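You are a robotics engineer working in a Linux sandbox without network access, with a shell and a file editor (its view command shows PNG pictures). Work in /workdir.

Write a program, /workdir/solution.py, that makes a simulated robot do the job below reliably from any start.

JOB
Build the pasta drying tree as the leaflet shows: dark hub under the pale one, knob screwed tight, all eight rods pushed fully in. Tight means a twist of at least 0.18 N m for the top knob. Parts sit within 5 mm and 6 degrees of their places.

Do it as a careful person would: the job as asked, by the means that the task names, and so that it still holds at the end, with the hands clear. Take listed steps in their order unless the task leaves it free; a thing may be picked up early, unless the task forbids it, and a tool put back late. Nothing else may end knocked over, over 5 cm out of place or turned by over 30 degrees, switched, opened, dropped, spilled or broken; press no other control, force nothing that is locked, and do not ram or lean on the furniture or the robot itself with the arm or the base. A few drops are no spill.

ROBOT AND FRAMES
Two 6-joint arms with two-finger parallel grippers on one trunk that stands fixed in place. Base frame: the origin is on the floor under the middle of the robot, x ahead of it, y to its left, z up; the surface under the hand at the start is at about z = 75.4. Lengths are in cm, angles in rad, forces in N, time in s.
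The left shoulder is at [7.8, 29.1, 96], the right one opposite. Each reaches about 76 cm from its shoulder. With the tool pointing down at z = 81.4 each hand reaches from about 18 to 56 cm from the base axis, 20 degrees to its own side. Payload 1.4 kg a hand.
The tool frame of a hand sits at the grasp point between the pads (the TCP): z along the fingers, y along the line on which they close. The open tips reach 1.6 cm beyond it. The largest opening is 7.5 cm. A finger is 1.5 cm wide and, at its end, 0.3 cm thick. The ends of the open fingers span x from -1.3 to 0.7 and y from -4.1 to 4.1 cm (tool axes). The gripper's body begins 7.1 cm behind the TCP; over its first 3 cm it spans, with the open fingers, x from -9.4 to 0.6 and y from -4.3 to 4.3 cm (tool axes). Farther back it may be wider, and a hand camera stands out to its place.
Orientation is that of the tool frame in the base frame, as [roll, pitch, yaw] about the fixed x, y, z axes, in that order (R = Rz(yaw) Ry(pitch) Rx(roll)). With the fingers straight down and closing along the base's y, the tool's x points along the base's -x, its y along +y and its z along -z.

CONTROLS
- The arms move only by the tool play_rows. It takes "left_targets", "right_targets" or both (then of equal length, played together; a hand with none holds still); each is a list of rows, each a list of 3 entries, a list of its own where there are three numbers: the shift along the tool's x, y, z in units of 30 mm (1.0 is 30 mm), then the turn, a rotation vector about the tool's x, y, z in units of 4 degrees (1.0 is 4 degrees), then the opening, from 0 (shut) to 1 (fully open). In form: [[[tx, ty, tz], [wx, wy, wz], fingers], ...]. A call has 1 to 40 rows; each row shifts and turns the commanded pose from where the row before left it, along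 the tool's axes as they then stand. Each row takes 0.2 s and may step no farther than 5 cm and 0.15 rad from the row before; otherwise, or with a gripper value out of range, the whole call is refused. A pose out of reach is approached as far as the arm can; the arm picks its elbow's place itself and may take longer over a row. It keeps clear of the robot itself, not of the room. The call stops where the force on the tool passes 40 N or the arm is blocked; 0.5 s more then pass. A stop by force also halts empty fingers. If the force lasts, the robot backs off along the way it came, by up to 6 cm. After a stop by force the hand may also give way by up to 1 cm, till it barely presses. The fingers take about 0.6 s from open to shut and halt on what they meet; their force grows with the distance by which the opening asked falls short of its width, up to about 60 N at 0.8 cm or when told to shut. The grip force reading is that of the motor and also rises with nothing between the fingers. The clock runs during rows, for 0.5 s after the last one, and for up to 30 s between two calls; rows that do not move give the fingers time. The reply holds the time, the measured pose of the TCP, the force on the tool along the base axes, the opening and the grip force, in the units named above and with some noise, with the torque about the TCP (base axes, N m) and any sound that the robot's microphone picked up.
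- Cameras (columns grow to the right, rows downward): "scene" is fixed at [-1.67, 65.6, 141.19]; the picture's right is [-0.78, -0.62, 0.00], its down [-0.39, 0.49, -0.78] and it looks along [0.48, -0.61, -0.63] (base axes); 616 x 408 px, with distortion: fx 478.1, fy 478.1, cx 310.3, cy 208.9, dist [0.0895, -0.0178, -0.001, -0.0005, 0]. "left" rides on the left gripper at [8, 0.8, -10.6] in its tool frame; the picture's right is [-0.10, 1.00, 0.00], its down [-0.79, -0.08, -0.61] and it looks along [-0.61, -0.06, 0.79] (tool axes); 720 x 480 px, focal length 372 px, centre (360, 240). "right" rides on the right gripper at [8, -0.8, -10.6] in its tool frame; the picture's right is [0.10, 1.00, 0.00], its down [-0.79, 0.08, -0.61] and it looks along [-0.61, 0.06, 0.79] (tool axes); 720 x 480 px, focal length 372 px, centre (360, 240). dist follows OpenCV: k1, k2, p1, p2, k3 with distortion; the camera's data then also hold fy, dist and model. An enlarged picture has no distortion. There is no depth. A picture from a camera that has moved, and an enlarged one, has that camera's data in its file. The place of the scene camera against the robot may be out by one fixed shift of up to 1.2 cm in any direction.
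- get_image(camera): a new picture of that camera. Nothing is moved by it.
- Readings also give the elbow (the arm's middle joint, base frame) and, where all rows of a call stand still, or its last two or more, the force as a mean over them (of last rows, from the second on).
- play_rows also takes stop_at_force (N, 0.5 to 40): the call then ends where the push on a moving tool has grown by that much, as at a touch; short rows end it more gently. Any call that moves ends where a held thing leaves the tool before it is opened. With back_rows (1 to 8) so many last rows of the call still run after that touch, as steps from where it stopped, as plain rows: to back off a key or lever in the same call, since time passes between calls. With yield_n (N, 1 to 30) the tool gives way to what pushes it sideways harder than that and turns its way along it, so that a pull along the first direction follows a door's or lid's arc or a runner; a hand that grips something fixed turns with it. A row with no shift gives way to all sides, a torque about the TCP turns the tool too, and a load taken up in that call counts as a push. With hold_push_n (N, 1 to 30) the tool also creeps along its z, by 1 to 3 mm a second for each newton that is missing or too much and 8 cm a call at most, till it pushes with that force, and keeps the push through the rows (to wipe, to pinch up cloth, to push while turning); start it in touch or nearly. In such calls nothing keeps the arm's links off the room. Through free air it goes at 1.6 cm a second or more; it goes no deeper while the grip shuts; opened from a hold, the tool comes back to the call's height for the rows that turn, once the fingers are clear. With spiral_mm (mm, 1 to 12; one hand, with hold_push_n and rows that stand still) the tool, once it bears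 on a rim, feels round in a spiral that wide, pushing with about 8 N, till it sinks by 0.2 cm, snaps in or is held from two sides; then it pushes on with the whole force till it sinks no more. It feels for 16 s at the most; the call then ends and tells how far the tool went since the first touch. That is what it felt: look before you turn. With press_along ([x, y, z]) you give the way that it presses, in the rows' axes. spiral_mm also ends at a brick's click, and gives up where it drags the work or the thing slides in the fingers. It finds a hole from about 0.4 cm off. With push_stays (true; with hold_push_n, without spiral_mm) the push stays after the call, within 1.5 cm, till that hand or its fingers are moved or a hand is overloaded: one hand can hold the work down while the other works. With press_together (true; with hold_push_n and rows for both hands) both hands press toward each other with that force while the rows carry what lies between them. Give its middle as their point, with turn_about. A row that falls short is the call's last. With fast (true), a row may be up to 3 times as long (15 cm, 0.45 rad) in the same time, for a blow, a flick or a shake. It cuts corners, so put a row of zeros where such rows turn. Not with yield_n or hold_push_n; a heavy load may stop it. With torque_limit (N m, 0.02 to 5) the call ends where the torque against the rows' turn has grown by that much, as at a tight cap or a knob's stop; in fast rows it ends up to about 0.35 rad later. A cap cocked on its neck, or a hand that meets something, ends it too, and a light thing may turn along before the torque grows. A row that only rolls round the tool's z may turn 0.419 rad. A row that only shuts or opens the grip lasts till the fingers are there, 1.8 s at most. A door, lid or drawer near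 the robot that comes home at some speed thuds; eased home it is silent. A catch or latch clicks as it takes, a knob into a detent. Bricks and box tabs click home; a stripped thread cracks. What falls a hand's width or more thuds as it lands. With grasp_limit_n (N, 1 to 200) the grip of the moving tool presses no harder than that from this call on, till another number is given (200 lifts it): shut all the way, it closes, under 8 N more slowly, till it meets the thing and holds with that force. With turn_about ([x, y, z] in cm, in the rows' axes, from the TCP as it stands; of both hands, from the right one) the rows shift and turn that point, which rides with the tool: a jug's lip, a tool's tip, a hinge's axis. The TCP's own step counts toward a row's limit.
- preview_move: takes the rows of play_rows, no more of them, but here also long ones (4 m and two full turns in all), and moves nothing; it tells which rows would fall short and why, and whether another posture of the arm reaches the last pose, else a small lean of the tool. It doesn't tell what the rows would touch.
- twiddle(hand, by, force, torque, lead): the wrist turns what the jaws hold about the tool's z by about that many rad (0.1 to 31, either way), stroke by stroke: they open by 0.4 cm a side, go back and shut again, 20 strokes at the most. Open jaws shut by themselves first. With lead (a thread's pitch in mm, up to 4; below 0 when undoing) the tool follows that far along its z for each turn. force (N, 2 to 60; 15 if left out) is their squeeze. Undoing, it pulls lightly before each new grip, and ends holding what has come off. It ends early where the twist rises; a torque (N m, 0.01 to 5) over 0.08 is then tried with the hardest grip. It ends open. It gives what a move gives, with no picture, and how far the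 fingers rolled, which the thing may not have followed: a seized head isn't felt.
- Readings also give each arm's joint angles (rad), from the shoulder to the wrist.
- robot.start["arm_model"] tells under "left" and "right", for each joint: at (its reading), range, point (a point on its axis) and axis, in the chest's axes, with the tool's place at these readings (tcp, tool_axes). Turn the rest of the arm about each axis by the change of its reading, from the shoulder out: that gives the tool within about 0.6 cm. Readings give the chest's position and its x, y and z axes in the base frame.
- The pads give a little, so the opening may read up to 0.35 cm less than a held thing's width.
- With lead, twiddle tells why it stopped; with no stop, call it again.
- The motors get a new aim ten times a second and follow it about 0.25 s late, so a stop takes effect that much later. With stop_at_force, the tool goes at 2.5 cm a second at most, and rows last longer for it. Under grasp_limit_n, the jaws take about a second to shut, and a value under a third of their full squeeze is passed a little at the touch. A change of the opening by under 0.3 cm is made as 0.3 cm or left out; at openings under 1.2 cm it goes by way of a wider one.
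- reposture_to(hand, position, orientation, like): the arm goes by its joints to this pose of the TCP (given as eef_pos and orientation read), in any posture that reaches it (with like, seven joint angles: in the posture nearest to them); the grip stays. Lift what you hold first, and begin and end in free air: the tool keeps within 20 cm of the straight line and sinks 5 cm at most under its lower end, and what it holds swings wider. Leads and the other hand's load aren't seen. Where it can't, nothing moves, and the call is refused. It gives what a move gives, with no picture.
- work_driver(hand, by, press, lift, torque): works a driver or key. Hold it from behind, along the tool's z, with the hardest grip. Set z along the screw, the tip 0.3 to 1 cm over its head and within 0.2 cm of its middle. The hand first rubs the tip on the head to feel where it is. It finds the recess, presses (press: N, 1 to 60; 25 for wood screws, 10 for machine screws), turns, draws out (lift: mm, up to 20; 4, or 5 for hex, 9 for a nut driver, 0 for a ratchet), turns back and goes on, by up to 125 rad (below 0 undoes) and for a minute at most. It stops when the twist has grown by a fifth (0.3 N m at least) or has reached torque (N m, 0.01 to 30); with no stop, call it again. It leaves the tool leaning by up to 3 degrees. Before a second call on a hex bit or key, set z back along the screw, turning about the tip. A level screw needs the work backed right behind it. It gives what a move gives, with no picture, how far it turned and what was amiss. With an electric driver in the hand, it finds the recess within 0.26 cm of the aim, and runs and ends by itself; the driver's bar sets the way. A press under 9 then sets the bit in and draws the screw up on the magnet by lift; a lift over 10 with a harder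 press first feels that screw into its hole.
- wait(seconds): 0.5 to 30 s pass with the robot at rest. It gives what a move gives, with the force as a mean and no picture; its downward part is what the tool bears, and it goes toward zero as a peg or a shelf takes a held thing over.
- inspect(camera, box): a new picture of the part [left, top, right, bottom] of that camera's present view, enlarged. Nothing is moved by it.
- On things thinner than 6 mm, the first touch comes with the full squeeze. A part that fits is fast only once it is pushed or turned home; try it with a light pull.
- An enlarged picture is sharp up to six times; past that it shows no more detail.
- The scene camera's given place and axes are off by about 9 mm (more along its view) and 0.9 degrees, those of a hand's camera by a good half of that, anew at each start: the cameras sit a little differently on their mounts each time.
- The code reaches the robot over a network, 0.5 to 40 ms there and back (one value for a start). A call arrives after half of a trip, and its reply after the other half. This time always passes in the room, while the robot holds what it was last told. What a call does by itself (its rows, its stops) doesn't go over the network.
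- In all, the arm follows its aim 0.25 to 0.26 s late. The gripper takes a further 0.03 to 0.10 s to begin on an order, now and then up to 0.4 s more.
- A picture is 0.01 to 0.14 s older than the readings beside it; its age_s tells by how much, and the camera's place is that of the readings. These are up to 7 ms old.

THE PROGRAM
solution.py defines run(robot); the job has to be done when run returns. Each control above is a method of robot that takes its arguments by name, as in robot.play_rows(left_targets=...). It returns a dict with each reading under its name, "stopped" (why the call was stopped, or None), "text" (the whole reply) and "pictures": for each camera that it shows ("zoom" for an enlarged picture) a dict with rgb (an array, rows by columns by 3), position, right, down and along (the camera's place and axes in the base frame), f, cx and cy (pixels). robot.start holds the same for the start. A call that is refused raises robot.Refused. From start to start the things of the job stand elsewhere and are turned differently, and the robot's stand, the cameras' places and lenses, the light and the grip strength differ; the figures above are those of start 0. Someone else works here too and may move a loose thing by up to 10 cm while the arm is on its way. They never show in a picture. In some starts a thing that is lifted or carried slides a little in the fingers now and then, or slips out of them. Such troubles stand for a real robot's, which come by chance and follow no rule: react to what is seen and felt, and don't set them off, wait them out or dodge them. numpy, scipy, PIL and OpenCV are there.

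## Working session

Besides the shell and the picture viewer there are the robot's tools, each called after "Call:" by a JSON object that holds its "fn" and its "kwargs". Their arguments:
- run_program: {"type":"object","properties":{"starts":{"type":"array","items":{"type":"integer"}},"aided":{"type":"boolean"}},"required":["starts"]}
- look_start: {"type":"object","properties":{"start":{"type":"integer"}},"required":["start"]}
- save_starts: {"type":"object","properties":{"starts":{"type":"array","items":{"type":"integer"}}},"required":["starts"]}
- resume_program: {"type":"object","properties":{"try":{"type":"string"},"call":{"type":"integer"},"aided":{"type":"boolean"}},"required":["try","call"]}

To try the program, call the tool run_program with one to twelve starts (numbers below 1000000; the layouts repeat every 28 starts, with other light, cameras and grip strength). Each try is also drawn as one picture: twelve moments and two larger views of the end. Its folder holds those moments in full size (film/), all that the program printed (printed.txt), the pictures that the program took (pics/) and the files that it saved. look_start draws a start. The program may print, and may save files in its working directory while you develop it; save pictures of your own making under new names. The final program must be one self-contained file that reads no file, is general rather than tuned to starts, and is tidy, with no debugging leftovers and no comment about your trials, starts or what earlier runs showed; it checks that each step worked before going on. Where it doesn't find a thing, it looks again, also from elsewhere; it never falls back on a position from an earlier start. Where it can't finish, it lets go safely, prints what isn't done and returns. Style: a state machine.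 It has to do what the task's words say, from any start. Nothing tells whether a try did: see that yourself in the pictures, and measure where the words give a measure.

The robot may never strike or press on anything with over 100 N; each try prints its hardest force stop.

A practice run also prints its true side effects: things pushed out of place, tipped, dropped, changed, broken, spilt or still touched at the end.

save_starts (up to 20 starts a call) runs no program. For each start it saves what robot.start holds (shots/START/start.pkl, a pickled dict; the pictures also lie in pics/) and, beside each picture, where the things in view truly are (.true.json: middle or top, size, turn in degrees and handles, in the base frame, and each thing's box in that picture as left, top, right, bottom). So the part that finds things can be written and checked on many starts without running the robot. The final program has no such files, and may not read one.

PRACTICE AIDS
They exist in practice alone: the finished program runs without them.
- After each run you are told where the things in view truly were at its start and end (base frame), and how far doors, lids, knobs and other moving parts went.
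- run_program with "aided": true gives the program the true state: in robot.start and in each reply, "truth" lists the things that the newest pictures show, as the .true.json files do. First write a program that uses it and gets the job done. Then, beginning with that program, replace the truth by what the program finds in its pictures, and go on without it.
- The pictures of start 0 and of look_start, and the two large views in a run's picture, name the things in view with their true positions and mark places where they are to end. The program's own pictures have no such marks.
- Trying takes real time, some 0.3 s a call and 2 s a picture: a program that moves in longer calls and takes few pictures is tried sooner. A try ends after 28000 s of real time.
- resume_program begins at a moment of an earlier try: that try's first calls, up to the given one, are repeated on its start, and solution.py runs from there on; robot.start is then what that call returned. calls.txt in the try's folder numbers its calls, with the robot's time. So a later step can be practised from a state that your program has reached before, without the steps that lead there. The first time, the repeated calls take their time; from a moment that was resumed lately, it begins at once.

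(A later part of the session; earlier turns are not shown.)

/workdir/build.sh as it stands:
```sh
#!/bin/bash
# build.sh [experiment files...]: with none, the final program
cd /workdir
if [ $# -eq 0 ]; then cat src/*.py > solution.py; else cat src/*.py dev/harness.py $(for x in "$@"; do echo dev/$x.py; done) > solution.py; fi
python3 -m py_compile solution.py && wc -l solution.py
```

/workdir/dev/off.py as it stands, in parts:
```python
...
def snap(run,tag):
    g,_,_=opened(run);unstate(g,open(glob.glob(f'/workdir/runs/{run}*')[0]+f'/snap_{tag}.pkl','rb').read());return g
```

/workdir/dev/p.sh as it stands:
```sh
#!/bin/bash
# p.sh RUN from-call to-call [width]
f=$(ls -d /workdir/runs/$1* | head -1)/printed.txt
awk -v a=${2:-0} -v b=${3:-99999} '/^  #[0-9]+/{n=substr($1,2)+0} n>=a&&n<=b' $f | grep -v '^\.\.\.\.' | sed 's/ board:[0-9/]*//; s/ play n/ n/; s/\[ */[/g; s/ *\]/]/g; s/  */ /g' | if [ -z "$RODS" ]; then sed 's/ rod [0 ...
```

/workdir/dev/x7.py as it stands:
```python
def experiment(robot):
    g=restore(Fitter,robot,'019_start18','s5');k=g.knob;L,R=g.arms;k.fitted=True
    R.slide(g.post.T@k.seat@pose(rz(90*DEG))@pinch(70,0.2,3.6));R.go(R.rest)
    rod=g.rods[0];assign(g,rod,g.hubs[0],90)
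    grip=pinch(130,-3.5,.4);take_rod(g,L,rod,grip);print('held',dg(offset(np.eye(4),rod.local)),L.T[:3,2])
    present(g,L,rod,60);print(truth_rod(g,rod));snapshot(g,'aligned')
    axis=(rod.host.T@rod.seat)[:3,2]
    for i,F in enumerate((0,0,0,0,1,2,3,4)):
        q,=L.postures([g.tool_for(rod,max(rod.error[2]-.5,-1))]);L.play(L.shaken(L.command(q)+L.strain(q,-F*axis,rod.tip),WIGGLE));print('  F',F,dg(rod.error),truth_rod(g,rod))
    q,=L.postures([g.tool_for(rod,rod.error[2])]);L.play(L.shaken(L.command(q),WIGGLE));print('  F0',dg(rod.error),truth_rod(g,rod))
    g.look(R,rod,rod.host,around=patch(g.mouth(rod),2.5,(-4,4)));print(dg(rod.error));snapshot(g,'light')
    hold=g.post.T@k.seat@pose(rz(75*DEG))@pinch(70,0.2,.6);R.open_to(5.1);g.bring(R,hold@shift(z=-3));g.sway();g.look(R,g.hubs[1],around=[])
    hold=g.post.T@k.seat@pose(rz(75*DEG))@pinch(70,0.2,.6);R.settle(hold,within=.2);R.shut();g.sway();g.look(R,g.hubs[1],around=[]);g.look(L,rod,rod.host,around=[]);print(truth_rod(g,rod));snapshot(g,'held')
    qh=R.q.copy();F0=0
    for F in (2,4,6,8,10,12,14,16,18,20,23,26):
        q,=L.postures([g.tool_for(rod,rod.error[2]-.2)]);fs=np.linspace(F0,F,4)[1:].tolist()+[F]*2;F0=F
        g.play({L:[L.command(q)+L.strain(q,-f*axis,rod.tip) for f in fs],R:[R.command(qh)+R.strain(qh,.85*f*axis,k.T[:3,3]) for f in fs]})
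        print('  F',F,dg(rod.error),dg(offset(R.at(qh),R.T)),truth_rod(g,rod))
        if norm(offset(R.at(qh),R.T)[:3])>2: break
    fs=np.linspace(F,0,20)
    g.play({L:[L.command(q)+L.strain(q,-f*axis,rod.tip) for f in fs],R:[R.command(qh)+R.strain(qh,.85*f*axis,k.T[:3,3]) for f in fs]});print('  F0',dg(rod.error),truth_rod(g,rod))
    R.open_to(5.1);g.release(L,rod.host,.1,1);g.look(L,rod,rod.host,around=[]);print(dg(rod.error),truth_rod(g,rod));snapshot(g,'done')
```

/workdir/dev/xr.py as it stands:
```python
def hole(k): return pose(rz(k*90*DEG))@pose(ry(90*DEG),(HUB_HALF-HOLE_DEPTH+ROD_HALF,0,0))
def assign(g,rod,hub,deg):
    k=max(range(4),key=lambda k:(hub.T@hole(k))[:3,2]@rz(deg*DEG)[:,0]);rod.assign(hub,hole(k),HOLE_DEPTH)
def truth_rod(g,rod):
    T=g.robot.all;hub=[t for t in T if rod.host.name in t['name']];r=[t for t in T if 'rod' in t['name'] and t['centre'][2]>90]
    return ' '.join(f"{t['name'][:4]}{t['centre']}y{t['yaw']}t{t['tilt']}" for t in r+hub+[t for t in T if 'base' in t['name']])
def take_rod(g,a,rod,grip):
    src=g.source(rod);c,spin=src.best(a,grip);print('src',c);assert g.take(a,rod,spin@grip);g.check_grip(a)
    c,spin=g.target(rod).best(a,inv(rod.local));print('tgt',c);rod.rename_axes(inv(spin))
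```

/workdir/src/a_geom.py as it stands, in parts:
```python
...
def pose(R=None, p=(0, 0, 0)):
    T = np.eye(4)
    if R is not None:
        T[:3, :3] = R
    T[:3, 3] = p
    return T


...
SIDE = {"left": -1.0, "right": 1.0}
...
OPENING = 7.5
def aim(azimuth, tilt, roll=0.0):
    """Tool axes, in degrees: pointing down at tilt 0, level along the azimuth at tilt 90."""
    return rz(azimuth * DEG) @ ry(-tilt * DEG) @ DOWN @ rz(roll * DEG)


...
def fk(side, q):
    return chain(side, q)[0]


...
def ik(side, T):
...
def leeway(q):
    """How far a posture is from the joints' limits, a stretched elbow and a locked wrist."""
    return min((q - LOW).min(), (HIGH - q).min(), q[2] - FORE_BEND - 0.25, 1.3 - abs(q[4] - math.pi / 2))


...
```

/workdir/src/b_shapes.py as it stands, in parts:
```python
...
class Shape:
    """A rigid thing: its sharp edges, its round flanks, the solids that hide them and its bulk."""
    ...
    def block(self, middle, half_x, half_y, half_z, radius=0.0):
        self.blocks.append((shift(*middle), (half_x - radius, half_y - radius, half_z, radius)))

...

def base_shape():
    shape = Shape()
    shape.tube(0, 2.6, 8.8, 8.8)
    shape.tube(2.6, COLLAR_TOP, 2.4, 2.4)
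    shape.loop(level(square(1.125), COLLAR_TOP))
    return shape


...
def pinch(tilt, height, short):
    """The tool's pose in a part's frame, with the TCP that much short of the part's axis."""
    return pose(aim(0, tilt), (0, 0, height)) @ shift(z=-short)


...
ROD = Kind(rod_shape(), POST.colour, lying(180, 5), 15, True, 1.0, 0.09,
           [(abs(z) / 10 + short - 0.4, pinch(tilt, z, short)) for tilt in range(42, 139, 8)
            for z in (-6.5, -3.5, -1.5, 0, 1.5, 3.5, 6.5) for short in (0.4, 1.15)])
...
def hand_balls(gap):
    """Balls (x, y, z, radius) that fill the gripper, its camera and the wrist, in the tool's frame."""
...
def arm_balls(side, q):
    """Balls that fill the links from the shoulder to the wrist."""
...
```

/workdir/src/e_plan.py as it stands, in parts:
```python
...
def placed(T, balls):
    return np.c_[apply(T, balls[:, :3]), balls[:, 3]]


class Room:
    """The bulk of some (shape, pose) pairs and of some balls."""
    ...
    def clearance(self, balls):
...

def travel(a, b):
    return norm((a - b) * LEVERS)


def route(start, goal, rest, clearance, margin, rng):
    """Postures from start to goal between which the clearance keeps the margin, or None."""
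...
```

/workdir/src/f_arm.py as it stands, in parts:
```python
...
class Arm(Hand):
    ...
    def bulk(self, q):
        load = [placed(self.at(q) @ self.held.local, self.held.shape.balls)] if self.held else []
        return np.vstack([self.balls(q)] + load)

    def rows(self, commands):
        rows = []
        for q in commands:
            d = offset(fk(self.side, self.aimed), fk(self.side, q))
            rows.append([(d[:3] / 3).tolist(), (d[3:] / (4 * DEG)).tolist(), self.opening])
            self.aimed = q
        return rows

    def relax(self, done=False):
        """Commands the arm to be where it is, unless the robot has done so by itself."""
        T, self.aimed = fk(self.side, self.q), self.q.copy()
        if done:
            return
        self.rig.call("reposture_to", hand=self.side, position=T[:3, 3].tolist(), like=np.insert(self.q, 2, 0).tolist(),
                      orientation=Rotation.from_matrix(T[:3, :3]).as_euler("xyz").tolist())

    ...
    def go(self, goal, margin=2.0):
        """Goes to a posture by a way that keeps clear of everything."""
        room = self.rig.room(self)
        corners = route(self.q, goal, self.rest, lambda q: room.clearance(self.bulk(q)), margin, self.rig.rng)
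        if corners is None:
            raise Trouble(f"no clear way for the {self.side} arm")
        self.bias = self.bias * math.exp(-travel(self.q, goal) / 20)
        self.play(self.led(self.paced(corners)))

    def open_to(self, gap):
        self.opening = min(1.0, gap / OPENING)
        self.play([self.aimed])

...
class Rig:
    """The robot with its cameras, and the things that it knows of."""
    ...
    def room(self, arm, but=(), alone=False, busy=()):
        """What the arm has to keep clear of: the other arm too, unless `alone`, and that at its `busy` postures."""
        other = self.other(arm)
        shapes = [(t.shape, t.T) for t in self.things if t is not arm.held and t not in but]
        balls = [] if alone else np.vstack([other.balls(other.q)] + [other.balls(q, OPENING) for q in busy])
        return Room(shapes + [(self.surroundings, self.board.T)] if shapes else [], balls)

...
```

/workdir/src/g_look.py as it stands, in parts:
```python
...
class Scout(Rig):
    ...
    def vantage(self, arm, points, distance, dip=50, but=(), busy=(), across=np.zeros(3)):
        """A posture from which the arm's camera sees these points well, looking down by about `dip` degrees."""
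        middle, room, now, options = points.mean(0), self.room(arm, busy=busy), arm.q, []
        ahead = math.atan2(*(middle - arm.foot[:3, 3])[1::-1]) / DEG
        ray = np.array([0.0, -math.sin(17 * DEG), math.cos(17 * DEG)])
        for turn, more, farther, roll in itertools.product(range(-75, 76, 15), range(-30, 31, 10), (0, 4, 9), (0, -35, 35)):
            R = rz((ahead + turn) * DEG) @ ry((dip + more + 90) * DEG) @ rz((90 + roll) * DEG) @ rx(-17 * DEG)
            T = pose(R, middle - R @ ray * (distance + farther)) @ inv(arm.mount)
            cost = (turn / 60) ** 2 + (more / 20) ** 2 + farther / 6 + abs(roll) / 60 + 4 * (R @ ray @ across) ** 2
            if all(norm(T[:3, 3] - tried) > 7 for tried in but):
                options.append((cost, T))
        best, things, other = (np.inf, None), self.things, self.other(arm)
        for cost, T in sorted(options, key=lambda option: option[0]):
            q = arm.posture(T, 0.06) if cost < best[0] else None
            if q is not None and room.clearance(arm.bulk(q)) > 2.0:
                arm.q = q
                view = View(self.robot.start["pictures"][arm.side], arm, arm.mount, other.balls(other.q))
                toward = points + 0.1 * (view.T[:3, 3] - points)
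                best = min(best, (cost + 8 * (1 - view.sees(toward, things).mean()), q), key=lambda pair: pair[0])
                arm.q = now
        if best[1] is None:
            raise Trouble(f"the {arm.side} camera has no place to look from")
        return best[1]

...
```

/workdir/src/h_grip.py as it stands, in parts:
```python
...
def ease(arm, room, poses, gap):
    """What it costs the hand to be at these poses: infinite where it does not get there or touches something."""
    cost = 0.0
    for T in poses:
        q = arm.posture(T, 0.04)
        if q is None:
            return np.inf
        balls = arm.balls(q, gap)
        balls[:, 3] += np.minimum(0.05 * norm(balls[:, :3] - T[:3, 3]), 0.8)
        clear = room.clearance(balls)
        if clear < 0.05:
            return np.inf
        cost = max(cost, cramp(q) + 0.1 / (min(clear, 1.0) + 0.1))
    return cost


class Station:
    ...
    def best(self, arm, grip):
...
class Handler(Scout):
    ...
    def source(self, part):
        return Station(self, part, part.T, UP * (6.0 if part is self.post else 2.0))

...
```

```bash
cd /workdir && python3 - <<'E'
import re
def sub(f,a,b):
    s=open(f).read();assert a in s,(f,a);open(f,'w').write(s.replace(a,b))
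sub('src/b_shapes.py','def base_shape():','''def pedestal_shape():
    """What the robot keeps its hands from: its own stand and the feet of its arms."""
    shape = Shape()
    shape.block((-10, 0, 56), 27.3, 44.6, 30.7)
    for y in (-30, 30):
        shape.block((6, y, 90), 7, 7, 11.6, 7)
    return shape


def base_shape():''')
sub('src/e_plan.py','def travel(a, b):','''PEDESTAL = Room([(pedestal_shape(), np.eye(4))])


def own_room(side, q):
    """How far the hand is from the robot's own body."""
    return PEDESTAL.clearance(placed(fk(side, q), hand_balls(OPENING)[30:]))


def travel(a, b):''')
sub('src/f_arm.py','''        room = self.rig.room(self)
        corners = route(self.q, goal, self.rest, lambda q: room.clearance(self.bulk(q)), margin, self.rig.rng)''','''        room = self.rig.room(self)
        corners = route(self.q, goal, self.rest, lambda q: self.clearance(room, q), margin, self.rig.rng)''')
sub('src/f_arm.py','''    def rows(self, commands):''','''    def clearance(self, room, q):
        return min(room.clearance(self.bulk(q)), own_room(self.side, q) + 1.0)

    def rows(self, commands):''')
sub('src/g_look.py','room.clearance(arm.bulk(q)) > 2.0','arm.clearance(room, q) > 2.0')
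sub('src/h_grip.py','clear = room.clearance(balls)','clear = min(room.clearance(balls), own_room(arm.side, q))')
E
cat > dev/t12.py <<'E'
from off import *
exec(open('xr.py').read())
g=snap('019_start18','s5');L,R=g.arms;k=g.knob;R.q=R.rest
for rod in g.rods[:4]:
  assign(g,rod,g.hubs[0],90)
  print([(t,z,round(g.source(rod).best(L,pinch(t,z,.4))[0],2)) for t in (130,122,114,106) for z in (-6.5,-3.5,0)])
E
cd dev; python3 t12.py
```

```text
[(130, -6.5, inf), (130, -3.5, inf), (130, 0, inf), (122, -6.5, inf), (122, -3.5, inf), (122, 0, np.float64(0.59)), (114, -6.5, inf), (114, -3.5, np.float64(0.6)), (114, 0, np.float64(0.55)), (106, -6.5, inf), (106, -3.5, np.float64(0.53)), (106, 0, np.float64(0.5))]
[(130, -6.5, inf), (130, -3.5, inf), (130, 0, inf), (122, -6.5, inf), (122, -3.5, inf), (122, 0, np.float64(0.6)), (114, -6.5, inf), (114, -3.5, np.float64(0.61)), (114, 0, np.float64(0.56)), (106, -6.5, inf), (106, -3.5, np.float64(0.54)), (106, 0, np.float64(0.51))]
[(130, -6.5, inf), (130, -3.5, inf), (130, 0, inf), (122, -6.5, inf), (122, -3.5, inf), (122, 0, np.float64(0.6)), (114, -6.5, inf), (114, -3.5, np.float64(0.6)), (114, 0, np.float64(0.56)), (106, -6.5, inf), (106, -3.5, np.float64(0.53)), (106, 0, np.float64(0.51))]
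[(130, -6.5, inf), (130, -3.5, inf), (130, 0, inf), (122, -6.5, inf), (122, -3.5, inf), (122, 0, np.float64(0.57)), (114, -6.5, inf), (114, -3.5, np.float64(0.58)), (114, 0, np.float64(0.54)), (106, -6.5, inf), (106, -3.5, np.float64(0.52)), (106, 0, np.float64(0.5))]
```

```bash
cd /workdir && sed -i 's/grip=pinch(130,-3.5,.4)/grip=pinch(114,-3.5,.4)/' dev/x7.py && ./build.sh xlib xk xr x7
```

```text
1871 solution.py
```

Call:
{"fn": "resume_program", "kwargs": {"try": "019_start18", "call": 350, "aided": true}}

```text
start 18: the program ran to its end; ended at 832 s after 58 calls; force stops 0; side effects: none; picture: runs/022_start18/film.png
truly, at the start (base frame, cm): square post middle [52.0, -29.0, 90.8], turned -90.0 degrees; dark hub middle [52.0, 26.0, 78.0], turned -90.0 degrees; drying rod middle [36.0, 24.5, 78.1], turned 0.0 degrees; drying rod middle [36.0, 28.7, 78.1], turned 0.0 degrees; drying rod middle [36.0, 32.9, 78.1], turned 0.0 degrees; drying rod middle [36.0, 37.1, 78.1], turned 0.0 degrees; pale hub middle [52.0, 35.5, 78.0], turned -90.0 degrees; drying rod middle [36.0, -18.5, 78.1], turned 0.0 degrees; drying rod middle [36.0, -22.7, 78.1], turned 0.0 degrees; drying rod middle [36.0, -26.9, 78.1], turned 0.0 degrees; drying rod middle [36.0, -31.1, 78.1], turned 0.0 degrees; top knob middle [49.4, -22.2, 78.2], turned -14.0 degrees; marble base middle [43.0, 3.0, 78.9], turned -90.0 degrees; blue work board middle [42.0, 3.0, 77.5], turned -90.0 degrees
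truly, at the end (base frame, cm): square post middle [43.0, 3.0, 92.0], turned -90.0 degrees; dark hub middle [43.0, 3.0, 100.7], turned -90.0 degrees; drying rod middle [42.9, 12.0, 100.8], turned -90.0 degrees; drying rod middle [36.0, 28.7, 78.1], turned 0.0 degrees; drying rod middle [36.0, 32.9, 78.1], turned 0.0 degrees; drying rod middle [36.0, 37.1, 78.1], turned 0.0 degrees; pale hub middle [43.0, 2.9, 103.5], turned -135.0 degrees; drying rod middle [36.0, -18.5, 78.1], turned 0.0 degrees; drying rod middle [36.0, -22.7, 78.1], turned 0.0 degrees; drying rod middle [36.0, -26.9, 78.1], turned 0.0 degrees; drying rod middle [36.0, -31.1, 78.1], turned 0.0 degrees; top knob middle [43.0, 3.0, 106.5], turned 54.0 degrees; marble base middle [43.0, 3.0, 78.9], turned -90.0 degrees; blue work board middle [42.0, 3.0, 77.5], turned -90.0 degrees; pasta tree leaflet middle [72.5, 3.0, 88.7], turned -90.0 degrees
.   0.   0.01] g5.08 0 {'seconds': 0.5}  
SNAP done call 408 clock 832.1
....................................................................................................................................................................................................................................................................................................................................................................................................................................................................................................................................................................................................................................................................................................................................................................................................................................................................................................................................................................................................................................................................................................................................................................................................................................................................................................................................................................................................................................................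............................................................................................................................................................................................................................................................................................................................................................................................................................................................................................................................................................................................................................................................................................................................................................................................................................................................................................................................................................................................................................................
wall 306 cpu 21 calls 408
```

```bash
cd /workdir && RODS=1 dev/p.sh 022_start18 354 9999 260
```

```text
 #354 t730.1 L n1 p[25.84 31.62 100.68] lag[0.06 0.18 -0.28 0.14 0.08 0.05] F[-0.5 -0.4 -0.5] M[0.02 0. 0.01] g2.9 0 
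 #355 t732.7 L n10 p[29.63 25.26 82.61] lag[0.53 0.14 0.11 0.18 0.38 0.49] F[-0.2 1.1 1.5] M[0. 0.03 0.01] g2.9 0 
 #356 look left f372 hand[-0.03 -0.08 -0.01 0.02 0.02 -0.01] base:85/95 post:34/35 rod 1:64/64 rod 2:40/42 rod 3:62/63 rod 4:50/51 | rod 1[0.02 0.07 -0.03 0.08 0.02 0.03]
 #357 t737.1 L n17 p[31.54 24.98 78.55] lag[0.15 -0.19 -0.03 0.6 0.33 0.17] F[2.9 -1.4 0.3] M[0.05 0.09 -0.04] g2.9 0 
 #358 t738.0 L n1 p[31.52 25.05 78.52] lag[0.13 -0.28 0.02 0.49 0.15 0.27] F[-1.7 -0.3 0.1] M[-0.01 -0.03 0.02] g0.85 60 {'grasp_limit_n': 200} 
 #359 t739.1 L n3 p[31.44 25.04 80.44] lag[0.02 -0.53 -0.41 0.64 0.1 0.18] F[5.4 -0.2 -4.] M[0. -0.11 -0.04] g0.85 60 
 #360 look left f372 hand[-0.02 0.04 0.04 -0.1 -0. -0.09] base:82/88 post:15/16 rod 1:40/44 rod 2:59/62 rod 3:63/70 rod 4:41/42 | rod 1[-0.05 -0.05 -0.1 -0.12 0.1 -0.]
tgt 0.19315633629909557
held [-3.04 0.02 1.64 -123.93 51.55 -80.3] [0.41 0. -0.91]
 #361 t744.0 L n16 p[42.04 21.2 100.84] lag[0.5 -0.52 -0.63 0.86 0.12 -0.18] F[3.6 -1.9 1.1] M[0. 0.07 0.06] g0.85 60 
 #362 t747.5 R n14 p[36.53 1.59 111.97] lag[-0.12 -0.15 0.63 -0.45 -0.42 -0.1] F[-1.1 -0.1 0.5] M[-0.05 -0.04 -0.04] g5.12 0 
 #363 look left f372 hand[-0.03 -0.06 0.05 0.08 -0.09 -0.04] base:117/134 post:36/50 dark hub:4/5 rod 1:40/43 rod 5:31/32 rod 6:30/30 rod 7:22/23 rod 8:5/5 | rod 1[0.06 -0.07 -0.11 0.01 0.15 0.] dark hub(NO)[0.16 -0.04 0.06 0.25 -0.02 1.05]
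 #364 look right f869 hand[0.01 -0.04 -0.21 0.03 0.06 0.01] base:29/29 post:61/61 dark hub:109/125 pale hub:152/179 knob:33/60 rod 1:59/68 | dark hub[0. 0.2 -0.17 -0.17 -0.33 -1.22] rod 1[0.14 -0.11 0.12 0.06 -0.03 -0.08]
 #365 t759.6 L n16 p[42.03 18.87 100.93] lag[0.33 -0.14 -0.25 0.26 0.43 0.2] F[2.1 -0.4 0.5] M[0.05 0. -0.01] g0.85 60 
 #366 look left f372 hand[-0.03 -0.01 0.02 0.07 -0.04 0.14] base:120/142 post:43/55 dark hub:6/8 rod 1:39/43 rod 5:29/32 rod 6:28/30 rod 7:23/26 rod 8:11/11 | rod 1[-0. 0.01 0. 0.02 0.02 0.] dark hub(NO)[0.04 0.03 0.03 -0.07 -0. 0.19]
 #367 look right f1117 hand[-0.1 -0.1 0.02 0.02 0.01 0.13] base:7/7 post:52/52 dark hub:152/168 pale hub:207/231 knob:18/27 rod 1:79/83 | rod 1[-0.01 0.1 0.07 -0.09 0.03 -0.06] dark hub[-0.09 0.09 0.04 -0.01 -0.11 0.06]
 miss [-0.01 0.02 -0.02 -0.03 0.05 0.03] 0.08337656499125949
aligned [0.15 -0.04 2.65 0.26 0.03 0.06] 0.08337656499125949
dryi[43.1, 14.4, 100.6]y-90.0t45 dark[43.0, 3.0, 100.7]y-90.0t0 marb[43.0, 3.0, 78.9]y-90.0t0
 #368 t764.5 L wait n0 p[42.04 18.83 100.91] lag[0.33 -0.15 -0.26 0.26 0.43 0.2] F[0.7 -0.6 0.4] M[0.01 0.01 0.01] g0.85 60 {'seconds': 0.5} 
 #368 t764.5 R wait n0 p[36.47 1.48 112.12] lag[-0.31 -0.18 0.73 -0.44 -0.47 -0.12] F[-1.7 -2.4 -1.8] M[-0.02 0. -0.03] g5.12 0 {'seconds': 0.5} 
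SNAP aligned call 368 clock 764.5
 #369 t766.3 L n5 p[41.97 18.39 100.99] lag[0.2 -0.11 -0.28 0.16 0.09 0.2] F[-3.8 2.6 -4.5] M[-0.01 -0.14 -0.12] g0.85 60 
 F 0 [0.09 0.01 2.21 -0.09 -0.2 0.03] dryi[43.1, 14.1, 100.7]y-90.0t45 dark[43.0, 3.0, 100.7]y-90.0t0 marb[43.0, 3.0, 78.9]y-90.0t0
 #370 t767.8 L n5 p[41.96 17.9 100.99] lag[0.15 -0.03 -0.42 0.37 0.19 0.09] F[-0.1 -0.6 -0.2] M[-0.01 0.03 -0.01] g0.85 60 
 F 0 [0.07 0.03 1.72 -0.04 -0.01 -0.04] dryi[43.0, 13.5, 100.7]y-90.0t45 dark[43.0, 2.9, 100.7]y-90.0t0 marb[43.0, 3.0, 78.9]y-90.0t0
 #371 t769.3 L n5 p[42.02 17.48 101.12] lag[0.25 -0.04 -0.13 0.11 0.1 0.09] F[-0.8 -0.7 -0.4] M[-0.02 -0.04 0.05] g0.85 60 
 F 0 [-0.05 -0.03 1.3 -0.2 -0.06 -0.09] dryi[43.1, 13.1, 100.8]y-90.0t45 dark[43.1, 2.6, 100.7]y-90.0t1 marb[43.0, 3.0, 78.9]y-90.0t0
 #372 t770.9 L n5 p[42.01 17.24 101.16] lag[0.32 0.15 -0.24 0.09 -0.3 0.18] F[1. 1.2 1.8] M[0.01 0.12 -0.04] g0.85 60 
 F 0 [-0.08 -0.05 1.07 -0.52 -0.33 -0.27] dryi[43.1, 13.0, 100.8]y-90.0t45 dark[43.2, 2.5, 100.7]y-90.0t1 marb[43.0, 3.0, 78.9]y-90.0t0
 #373 t772.4 L n5 p[42. 17.05 101.18] lag[0.61 0.29 -0.44 -0.2 -1.27 0.1] F[0.6 2.6 1.2] M[-0.01 0.09 -0.09] g0.85 61 
 F 1 [-0.1 -0.04 0.88 -0.63 -0.25 -0.36] dryi[43.2, 12.8, 100.9]y-89.0t45 dark[43.2, 2.4, 100.7]y-90.0t2 marb[43.0, 3.0, 78.9]y-90.0t0
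 #374 t773.9 L n5 p[41.96 16.72 101.19] lag[0.65 0.28 -0.45 -0.65 -2.22 0.09] F[0.2 1.9 0.] M[0.06 0.06 -0.07] g0.85 61 
 F 2 [-0.11 0.01 0.54 -0.42 -0.25 -0.35] dryi[43.1, 12.5, 100.9]y-90.0t45 dark[43.2, 2.4, 100.7]y-90.0t2 marb[43.0, 3.0, 78.9]y-90.0t0
 #375 t775.4 L n5 p[42.04 16.22 101.19] lag[1. 0.03 -0.29 -1.07 -2.53 0.24] F[-0.8 3.3 -0.3] M[0.05 -0.06 0.05] g0.85 60 
 F 3 [-0.13 -0.03 0.04 0.07 0.01 -0.22] dryi[43.1, 12.0, 100.8]y-90.0t45 dark[43.1, 2.3, 100.7]y-90.0t2 marb[43.0, 3.0, 78.9]y-90.0t0
 #376 t777.0 L n5 p[42.08 15.73 101.24] lag[1.15 -0.04 -0.19 -1.63 -3.73 0.14] F[-1.4 4.5 -0.5] M[0.03 -0.04 -0.03] g0.85 60 
 F 4 [-0.17 -0.08 -0.45 -0.12 -0.11 -0.26] dryi[43.2, 11.6, 100.9]y-90.0t45 dark[43.2, 2.1, 100.7]y-90.0t2 marb[43.0, 3.0, 79.0]y-90.0t0
 #377 t778.5 L n5 p[42.1 16.1 101.24] lag[0.29 -0.05 0.19 -0.37 -0.96 -0.04] F[1.1 0.6 1.6] M[-0.03 0.04 -0.07] g0.85 60 
 F0 [-0.13 -0.16 -0.06 -1.08 -0.66 -0.2] dryi[43.3, 11.9, 100.9]y-89.0t45 dark[43.4, 2.4, 100.7]y-90.0t2 marb[43.0, 3.0, 78.9]y-90.0t0
 #378 look right f1113 hand[0.73 0.71 0.27 1.15 -1.02 -0.33] base:8/8 post:54/59 dark hub:161/171 pale hub:198/228 knob:12/13 rod 1:65/76 | rod 1[0.03 -0.21 -0.55 -0.62 -1.26 1.27] dark hub[0.4 -0.59 0.05 1.26 0.89 0.3]
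[0.14 -0.03 -0.02 -1.42 -0.63 0.21]
 #379 t782.4 L wait n0 p[42. 16.14 101.01] lag[0.3 -0.05 0.18 -0.38 -0.96 -0.04] F[0.7 0.9 0.5] M[-0.02 0.07 -0.03] g0.85 60 {'seconds': 0.5} 
 #379 t782.4 R wait n0 p[35.88 2.36 112.03] lag[-0.34 -0.18 0.74 -0.41 -0.44 -0.13] F[-0.8 -0.5 -1.1] M[-0.01 -0.02 -0.04] g5.12 0 {'seconds': 0.5} 
SNAP light call 379 clock 782.4
 #380 t783.1 R n1 p[35.88 2.36 112.03] lag[-0.34 -0.18 0.74 -0.41 -0.44 -0.13] F[-1.3 -0.4 -1.8] M[-0.04 -0.02 0.] g5.12 0 
 #381 t787.3 R n18 p[41.82 -0.21 108.06] lag[-0.52 -0.43 0.45 -0.15 -0.66 -0.29] F[1.2 1. 0.7] M[0.02 0. -0.05] g5.12 0 
 #382 look right f372 hand[-0.25 0.09 0.07 -0.13 -0.3 -0.65] dark hub:45/56 pale hub:81/102 knob:26/27 | pale hub[-0.09 -0.67 -0.23 1.4 0.7 -0.06]
 #383 t791.4 R n17 p[42.67 2.95 106.82] lag[-0.22 -0.31 0.05 -0.01 -0.14 0.11] F[-1.8 -0.7 -1.1] M[0.02 -0.02 -0.01] g5.12 0 
 #384 t794.9 R n15 p[42.65 3.04 107.02] lag[-0.42 -0.36 0.17 0.16 -0.38 -0.11] F[0.1 -0.3 0.1] M[-0.01 -0.02 0.03] g5.12 0 
 #385 t798.5 R n15 p[42.49 2.93 107.13] lag[-0.45 -0.1 -0. 0.19 -0.07 -0.11] F[2.2 0.8 1.8] M[-0.01 0.07 0.07] g5.12 0 
 #386 t799.9 R n1 p[42.56 2.88 107.13] lag[-0.35 -0.15 0.1 0.08 -0.07 0.03] F[-0.5 0.4 -0.6] M[0. -0.01 0.02] g3.08 60 {'grasp_limit_n': 200} 
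 #387 look right f372 hand[0.01 -0.06 0.01 0.07 -0.01 -0.08] dark hub:71/77 pale hub:96/117 knob:18/21 | pale hub[-0.09 0.13 0.01 -0.01 0.03 0.55]
 #388 look left f372 hand[0.08 0.17 -0.06 -0.5 0.22 -0.05] base:149/165 post:55/59 dark hub:8/10 rod 1:34/38 rod 5:28/34 rod 6:29/32 rod 7:25/30 rod 8:21/21 | rod 1[0.01 -0. -0. 0.03 -0.02 0.] dark hub[-0.14 -0.1 -0.14 0.12 0.61 -0.43]
dryi[43.3, 11.9, 100.9]y-89.0t45 dark[43.4, 2.5, 100.7]y-90.0t2 marb[43.0, 3.0, 78.9]y-90.0t0
 #389 t801.4 L wait n0 p[42.13 16.2 101.13] lag[0.37 -0.05 0.1 -0.29 -0.87 -0.01] F[-0.1 -0.2 0.7] M[0. 0.06 -0.03] g0.85 61 {'seconds': 0.5} 
 #389 t801.4 R wait n0 p[42.66 2.83 107.11] lag[-0.35 -0.15 0.1 0.08 -0.07 0.03] F[-0.9 -0.3 0.6] M[0.01 0.01 0.01] g3.08 60 {'seconds': 0.5} 
SNAP held call 389 clock 801.4
 #390 t802.9 L n5 p[42.23 16.12 101.21] lag[0.72 -0.03 -0.56 -0.49 -2.09 0.05] F[-2.1 2.2 -1.8] M[0. -0.13 0.04] g0.85 60 
 #390 t802.9 R n5 p[42.61 2.94 107.13] lag[-0.11 -0.17 0.05 -0.54 -0.85 0.12] F[-2.3 -2.1 -0.9] M[0.09 -0.09 -0.05] g3.08 60 
 F 2 [0.09 -0.03 0.29 -0.4 -0.17 -0.11] [-0.04 0.1 0.09 -0.18 0. -0.14] dryi[43.3, 11.9, 100.9]y-90.0t44 dark[43.4, 2.5, 100.7]y-90.0t2 marb[43.0, 3.0, 78.9]y-90.0t0
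 #391 t804.4 L n5 p[42.19 16. 101.26] lag[1.15 0.11 -0.72 -1.41 -3.86 0.] F[0.1 3.9 0.] M[0.14 0.02 0.11] g0.85 60 
 #391 t804.4 R n5 p[42.55 2.96 107.14] lag[0.33 -0.08 -0.1 -1.14 -1.43 0.28] F[-1.2 -1.2 0.1] M[-0.06 -0.03 -0.12] g3.08 60 
 F 4 [0.04 0.01 0.17 -0.27 -0.06 -0.13] [-0.06 0.17 0.1 -0.33 -0.06 -0.18] dryi[43.3, 11.8, 100.9]y-90.0t44 dark[43.3, 2.5, 100.7]y-90.0t2 marb[43.0, 3.0, 78.9]y-90.0t0
 #392 t806.0 L n5 p[42.19 15.72 101.22] lag[1.58 0.05 -0.86 -2.16 -5.42 0.07] F[-1.4 4.6 -2.8] M[0.05 -0.07 0.09] g0.85 60 
 #392 t806.0 R n5 p[42.48 3.06 107.15] lag[0.66 -0.03 -0.21 -1.68 -2.03 0.46] F[0.6 -3.2 -0.6] M[-0.1 0. -0.04] g3.08 60 
 F 6 [0.06 0.04 -0.12 0.09 0.1 -0.11] [-0.1 0.27 0.17 -0.54 -0.15 -0.34] dryi[43.3, 11.6, 100.9]y-90.0t44 dark[43.3, 2.6, 100.7]y-90.0t1 marb[43.0, 3.0, 78.9]y-90.0t0
 #393 t807.5 L n5 p[42.2 15.6 101.24] lag[2.44 0.31 -1.2 -3.09 -7.03 0.41] F[-1.3 9. -0.8] M[-0.01 0.03 -0.04] g0.85 60 
 #393 t807.5 R n5 p[42.46 3.1 107.16] lag[1.05 0.04 -0.29 -2.32 -2.87 0.52] F[-1.4 -7. -0.1] M[-0.04 -0.04 -0.04] g3.08 59 
 F 8 [0.04 0.04 -0.24 0.17 0.08 -0.22] [-0.11 0.29 0.2 -0.49 -0.13 -0.31] dryi[43.3, 11.6, 100.9]y-90.0t44 dark[43.3, 2.5, 100.7]y-90.0t1 marb[43.0, 3.0, 78.9]y-90.0t0
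 #394 t809.0 L n5 p[42.2 15.54 101.29] lag[3.03 0.28 -1.04 -4.51 -8.9 0.55] F[-1.3 10.4 -1.3] M[0.04 -0.08 -0.02] g0.85 60 
 #394 t809.0 R n5 p[42.46 3.11 107.18] lag[1.5 0.1 -0.38 -2.92 -3.59 0.53] F[0.5 -6. 0.7] M[-0.04 0.02 -0.04] g3.08 59 
 F 10 [0.01 0.04 -0.3 0.16 -0.11 -0.07] [-0.13 0.29 0.2 -0.48 -0.16 -0.22] dryi[43.3, 11.6, 100.9]y-90.0t44 dark[43.3, 2.5, 100.7]y-90.0t2 marb[43.0, 3.0, 78.9]y-90.0t0
 #395 t810.5 L n5 p[42.19 15.45 101.33] lag[3.46 0.41 -1.28 -5.28 -10.85 0.44] F[0.2 13. -0.5] M[0.03 0.07 -0.09] g0.85 60 
 #395 t810.5 R n5 p[42.45 3.12 107.18] lag[1.96 0.14 -0.5 -3.47 -4.18 0.64] F[-2.9 -10.8 0.2] M[0.01 -0.08 0.04] g3.08 60 
 F 12 [-0.04 0.05 -0.39 0.13 -0.01 -0.21] [-0.14 0.31 0.22 -0.59 -0.24 -0.24] dryi[43.3, 11.6, 100.9]y-90.0t44 dark[43.3, 2.5, 100.7]y-90.0t2 marb[43.0, 3.0, 78.9]y-90.0t0
 #396 t812.0 L n5 p[42.17 15.35 101.31] lag[3.99 0.47 -1.44 -6.21 -12.62 0.38] F[-0.9 16.9 -0.6] M[-0.08 0. -0.15] g0.85 60 
 #396 t812.0 R n5 p[42.44 3.14 107.21] lag[2.41 0.22 -0.58 -4.11 -4.9 0.69] F[0.4 -9.4 0.8] M[0.01 0.06 0.02] g3.08 60 
 F 14 [-0.03 0.07 -0.49 0.13 0.06 -0.15] [-0.17 0.33 0.22 -0.59 -0.27 -0.19] dryi[43.3, 11.6, 100.9]y-90.0t44 dark[43.4, 2.5, 100.7]y-90.0t2 marb[43.0, 3.0, 78.9]y-90.0t0
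 #397 t813.6 L n5 p[42.18 15.29 101.37] lag[4.61 0.61 -1.58 -7.22 -14.33 0.48] F[0.2 16.4 0.4] M[-0.02 0.1 -0.09] g0.85 60 
 #397 t813.6 R n5 p[42.44 3.16 107.22] lag[2.85 0.28 -0.69 -4.65 -5.57 0.78] F[-0.9 -11.9 0.5] M[-0.07 0.05 -0.05] g3.08 60 
 F 16 [-0.09 0.07 -0.55 0.19 0.12 -0.21] [-0.19 0.34 0.23 -0.64 -0.34 -0.21] dryi[43.3, 11.6, 100.9]y-90.0t44 dark[43.4, 2.5, 100.7]y-90.0t2 marb[43.0, 3.0, 78.9]y-90.0t0
 #398 t815.1 L n5 p[42.19 15.23 101.36] lag[5.16 0.63 -1.74 -8.11 -16.09 0.44] F[-2.2 17.7 -0.4] M[0.08 0.01 -0.01] g0.85 60 
 #398 t815.1 R n5 p[42.42 3.17 107.22] lag[3.3 0.34 -0.78 -5.3 -6.26 0.83] F[-1.4 -14. -0.7] M[-0.02 0.01 -0.04] g3.08 60 
 F 18 [-0.09 0.06 -0.61 0.19 0.17 -0.2] [-0.2 0.36 0.24 -0.67 -0.35 -0.15] dryi[43.3, 11.5, 100.9]y-89.0t44 dark[43.4, 2.5, 100.7]y-90.0t2 marb[43.0, 3.0, 78.9]y-90.0t0
 #399 t816.6 L n5 p[42.16 15.14 101.42] lag[5.65 0.71 -1.77 -9.26 -17.88 0.49] F[-2.4 20.8 -2.1] M[0. -0.09 -0.01] g0.85 60 
 #399 t816.6 R n5 p[42.4 3.2 107.24] lag[3.73 0.41 -0.86 -5.94 -6.94 0.95] F[-1.4 -15.5 0.9] M[-0.05 -0.02 0.02] g3.08 60 
 F 20 [-0.14 0.09 -0.7 0.31 0.16 -0.18] [-0.22 0.39 0.25 -0.73 -0.38 -0.17] dryi[43.3, 11.5, 101.0]y-89.0t44 dark[43.4, 2.5, 100.7]y-90.0t2 marb[43.0, 3.0, 78.9]y-90.0t0
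 #400 t818.2 L n5 p[42.17 15.03 101.43] lag[6.46 0.82 -2.06 -10.54 -20.39 0.58] F[-0.3 23.6 0.1] M[-0.01 0.1 -0.07] g0.85 60 
 #400 t818.2 R n5 p[42.38 3.25 107.27] lag[4.37 0.38 -0.76 -7.12 -7.94 1.18] F[-3.1 -17.4 -0.4] M[0.03 -0.07 0.] g3.08 60 
 F 23 [-0.16 0.09 -0.81 0.46 0.25 -0.26] [-0.26 0.42 0.29 -0.88 -0.34 -0.15] dryi[43.3, 11.5, 101.0]y-89.0t44 dark[43.4, 2.5, 100.7]y-90.0t2 marb[43.0, 3.0, 78.9]y-90.0t0
 #401 t819.7 L n5 p[42.18 14.91 101.46] lag[7.27 0.89 -2.24 -12.04 -22.97 0.62] F[-0.8 25.8 1.3] M[0.08 0.19 -0.03] g0.85 60 
 #401 t819.7 R n5 p[42.35 3.27 107.28] lag[5.02 0.55 -1.04 -7.9 -9.03 1.28] F[0.8 -20.2 1.3] M[-0.04 0.1 0.04] g3.08 60 
 F 26 [-0.2 0.09 -0.93 0.54 0.32 -0.26] [-0.28 0.45 0.3 -0.87 -0.44 -0.17] dryi[43.3, 11.5, 101.0]y-89.0t44 dark[43.4, 2.5, 100.7]y-90.0t2 marb[43.0, 3.0, 78.9]y-90.0t0
 #402 t824.2 L n20 p[42.2 15.75 101.35] lag[0.81 0.5 -0.37 -0.71 -1.15 0.72] F[1.4 1.4 1.1] M[-0.06 -0.01 -0.11] g0.85 60 
 #402 t824.2 R n20 p[42.65 2.81 107.08] lag[-0.27 -0.21 -0.04 0.32 0.01 -0.21] F[-0.9 0.2 -0.1] M[0.01 -0.02 0.04] g3.08 60 
 F0 [0.02 -0.06 -0.07 -1.27 -1.4 -0.26] dryi[43.3, 11.5, 101.0]y-89.0t44 dark[43.4, 2.5, 100.7]y-90.0t2 marb[43.0, 3.0, 78.9]y-90.0t0
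 #403 t825.1 R n1 p[42.66 2.81 107.09] lag[-0.26 -0.2 -0.03 0.32 0.02 -0.21] F[-0.2 0.1 -0.2] M[0. 0.02 0.02] g5.08 0 
 #404 t825.9 L n1 p[42.23 15.86 101.35] lag[0.27 -0.1 -0.12 0.17 0.03 0.23] F[-1.9 0.9 -1.2] M[-0.08 -0.08 -0.11] g0.85 60 
 #405 t827.0 L n1 p[42.22 15.84 101.35] lag[0.21 -0.1 -0.11 0.17 -0.02 0.18] F[0.4 1.1 -0.9] M[0.02 -0.01 -0.01] g2.85 0 
 #406 t828.3 L n4 p[39.31 17.39 104.27] lag[-0.03 -0.39 -0.72 0.91 -0.12 -0.04] F[1.1 1. -2.7] M[-0.14 -0.05 -0.05] g2.85 0 
 #407 look left f372 hand[-0.27 0.29 0.15 0.59 -0.07 -0.03] base:128/143 post:51/52 dark hub:32/37 pale hub:30/45 rod 1:45/59 rod 5:29/32 rod 6:17/20 | rod 1[0.31 0.25 0.63 0.51 1.68 -0.83] dark hub[-0.23 0.48 -0.12 -0.56 -0.84 0.28]
[0.11 -0.07 0.08 -0.45 -0.29 -0.26] dryi[42.9, 12.0, 100.8]y-90.0t45 dark[43.0, 3.0, 100.7]y-90.0t0 marb[43.0, 3.0, 78.9]y-90.0t0
 #408 t832.1 L wait n0 p[39.57 17.11 104.45] lag[0.05 -0.39 -0.72 0.92 -0.07 -0.06] F[0.5 -0.6 -1.7] M[-0.03 -0.01 -0.03] g2.85 0 {'seconds': 0.5} 
 #408 t832.1 R wait n0 p[42.58 2.99 107.12] lag[-0.26 -0.2 -0.03 0.32 0.02 -0.21] F[-0.7 -0.3 0.3] M[0. 0. 0.01] g5.08 0 {'seconds': 0.5} 
SNAP done call 408 clock 832.1
wall 306 cpu 21 calls 408
```

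View /workdir/runs/022_start18/film.png

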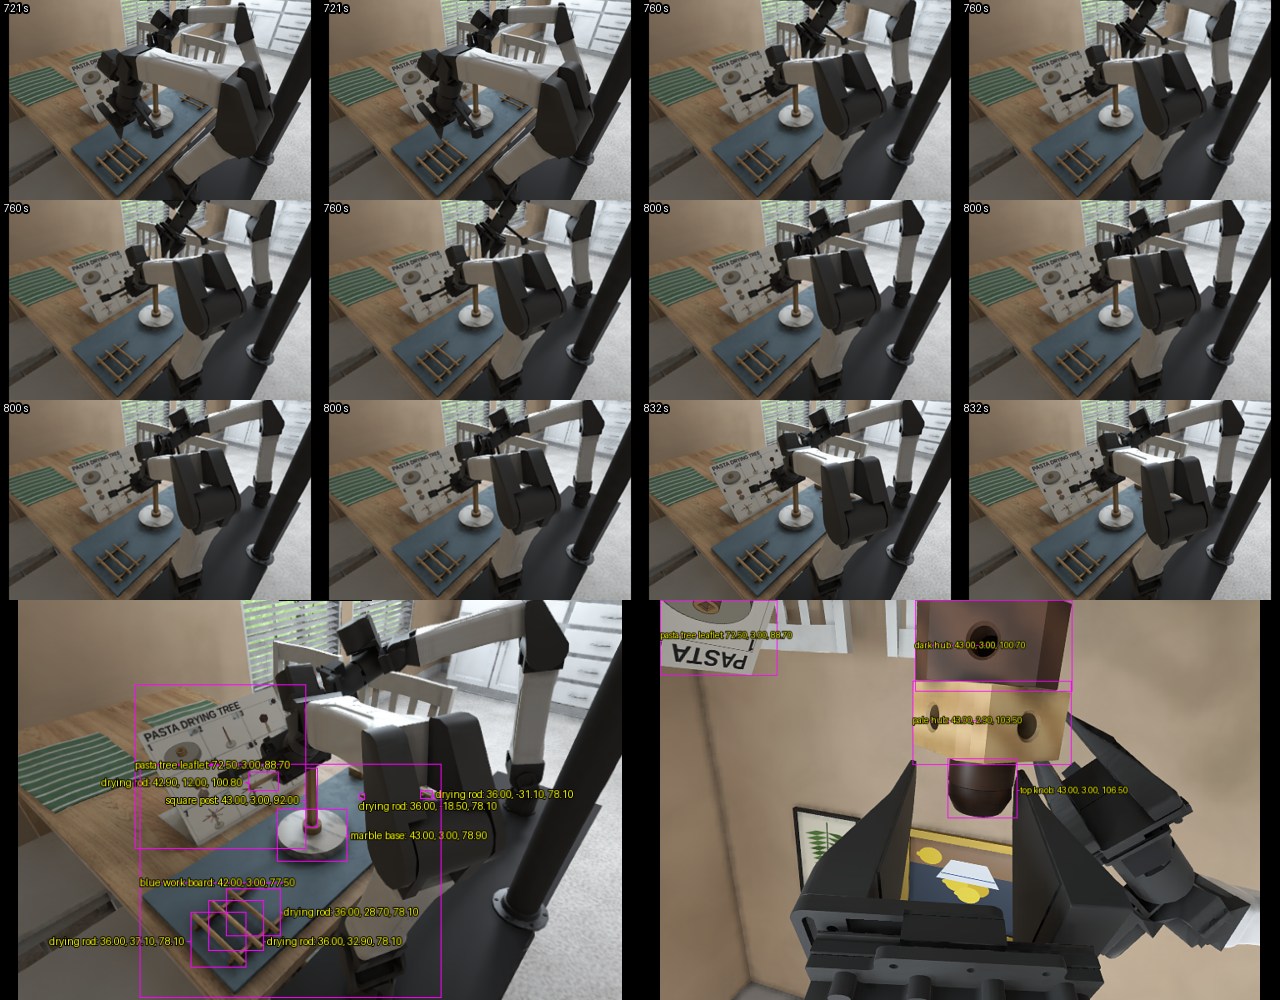

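```bash
cd /workdir
cat > dev/x8.py <<'E'
def experiment(robot):
    g=Rig(robot);rng=np.random.default_rng(int(abs(robot.start['pictures']['scene']['position'][0])*1000));out=[]
    for a in g.arms: a.relax()
    for a in g.arms: a.go(a.rest);a.open_to(2)
    t0=time.time();nb=lambda a,q:np.vstack([placed(fk(a.side,q),hand_balls(2.0)),arm_balls(a.side,q)])
    while len(out)<700 and time.time()-t0<200:
        Q=[ik(a.side,pose(aim(SIDE[a.side]*rng.uniform(-20,110),rng.uniform(20,100),rng.normal()*40),rng.uniform((35,-8,98),(52,8,110)))) for a in g.arms]
        if any(q is None or leeway(q)<.1 for q in Q): continue
        c=[Room([],nb(g.left,g.left.aimed+(Q[0]-g.left.aimed)*t)).clearance(nb(g.right,g.right.aimed+(Q[1]-g.right.aimed)*t)) for t in (.7,.8,.9,1)]
        if not -3<c[-1]<4 or min(c[:-1])<c[-1]: continue
        rows={}
        for a,q in zip(g.arms,Q):
            keep=a.aimed;rows[a.side+'_targets']=a.rows([a.aimed+(q-a.aimed)*t for t in (.3,.6,.8,.9,1,1)]);a.aimed=keep
        try: r=robot.preview_move(**rows)['text']
        except robot.Refused as e: r='REFUSED '+str(e)
        out.append((Q,c[-1],r))
    pickle.dump(out,open('probe.pkl','wb'));print(len(out),time.time()-t0,robot.last.keys())
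E
./build.sh x8
```

```text
1813 solution.py
```

Call:
{"fn": "run_program", "kwargs": {"starts": [24], "aided": true}}

```text
start 24: the program ran to its end; ended at 14 s after 706 calls; force stops 0; side effects: none; picture: runs/023_start24/film.png
truly, at the start (base frame, cm): square post middle [67.0, -29.0, 90.8], turned -90.0 degrees; dark hub middle [67.0, 26.0, 78.0], turned -90.0 degrees; drying rod middle [51.0, 24.5, 78.1], turned 0.0 degrees; drying rod middle [51.0, 28.7, 78.1], turned 0.0 degrees; drying rod middle [51.0, 32.9, 78.1], turned 0.0 degrees; drying rod middle [51.0, 37.1, 78.1], turned 0.0 degrees; pale hub middle [67.0, 35.5, 78.0], turned -90.0 degrees; drying rod middle [51.0, -18.5, 78.1], turned 0.0 degrees; drying rod middle [51.0, -22.7, 78.1], turned 0.0 degrees; drying rod middle [51.0, -26.9, 78.1], turned 0.0 degrees; drying rod middle [51.0, -31.1, 78.1], turned 0.0 degrees; top knob middle [44.7, -36.5, 77.6], turned 131.0 degrees
truly, at the end (base frame, cm): square post middle [67.0, -29.0, 90.8], turned -90.0 degrees; dark hub middle [67.0, 26.0, 78.0], turned -90.0 degrees; drying rod middle [51.0, 24.5, 78.1], turned 0.0 degrees; drying rod middle [51.0, 28.7, 78.1], turned 0.0 degrees; drying rod middle [51.0, 32.9, 78.1], turned 0.0 degrees; drying rod middle [51.0, 37.1, 78.1], turned 0.0 degrees; pale hub middle [67.0, 35.5, 78.0], turned -90.0 degrees; drying rod middle [51.0, -18.5, 78.1], turned 0.0 degrees; drying rod middle [51.0, -22.7, 78.1], turned 0.0 degrees; drying rod middle [51.0, -26.9, 78.1], turned 0.0 degrees; drying rod middle [51.0, -31.1, 78.1], turned 0.0 degrees; top knob middle [44.7, -36.5, 77.6], turned 131.0 degrees
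ct_keys(['stopped', 'text', 'every row is in reach', 'truth', 'pictures'])
.....................................................................................................................................................................................................................................................................................................................................................................................................................................................................................................................................................................................................................................................................................................................................................................................................................................................................................................................................................................................................................................................................................................................................................................................................................................................................................................................................................................................................................................................................................................................................................................................................................................................................................................................................................................................................................................................................................................................................................................................................................................................................................................................................................................................................................................................................................................................................................................................................................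...........................................................................
wall 79 cpu 4 calls 706
```

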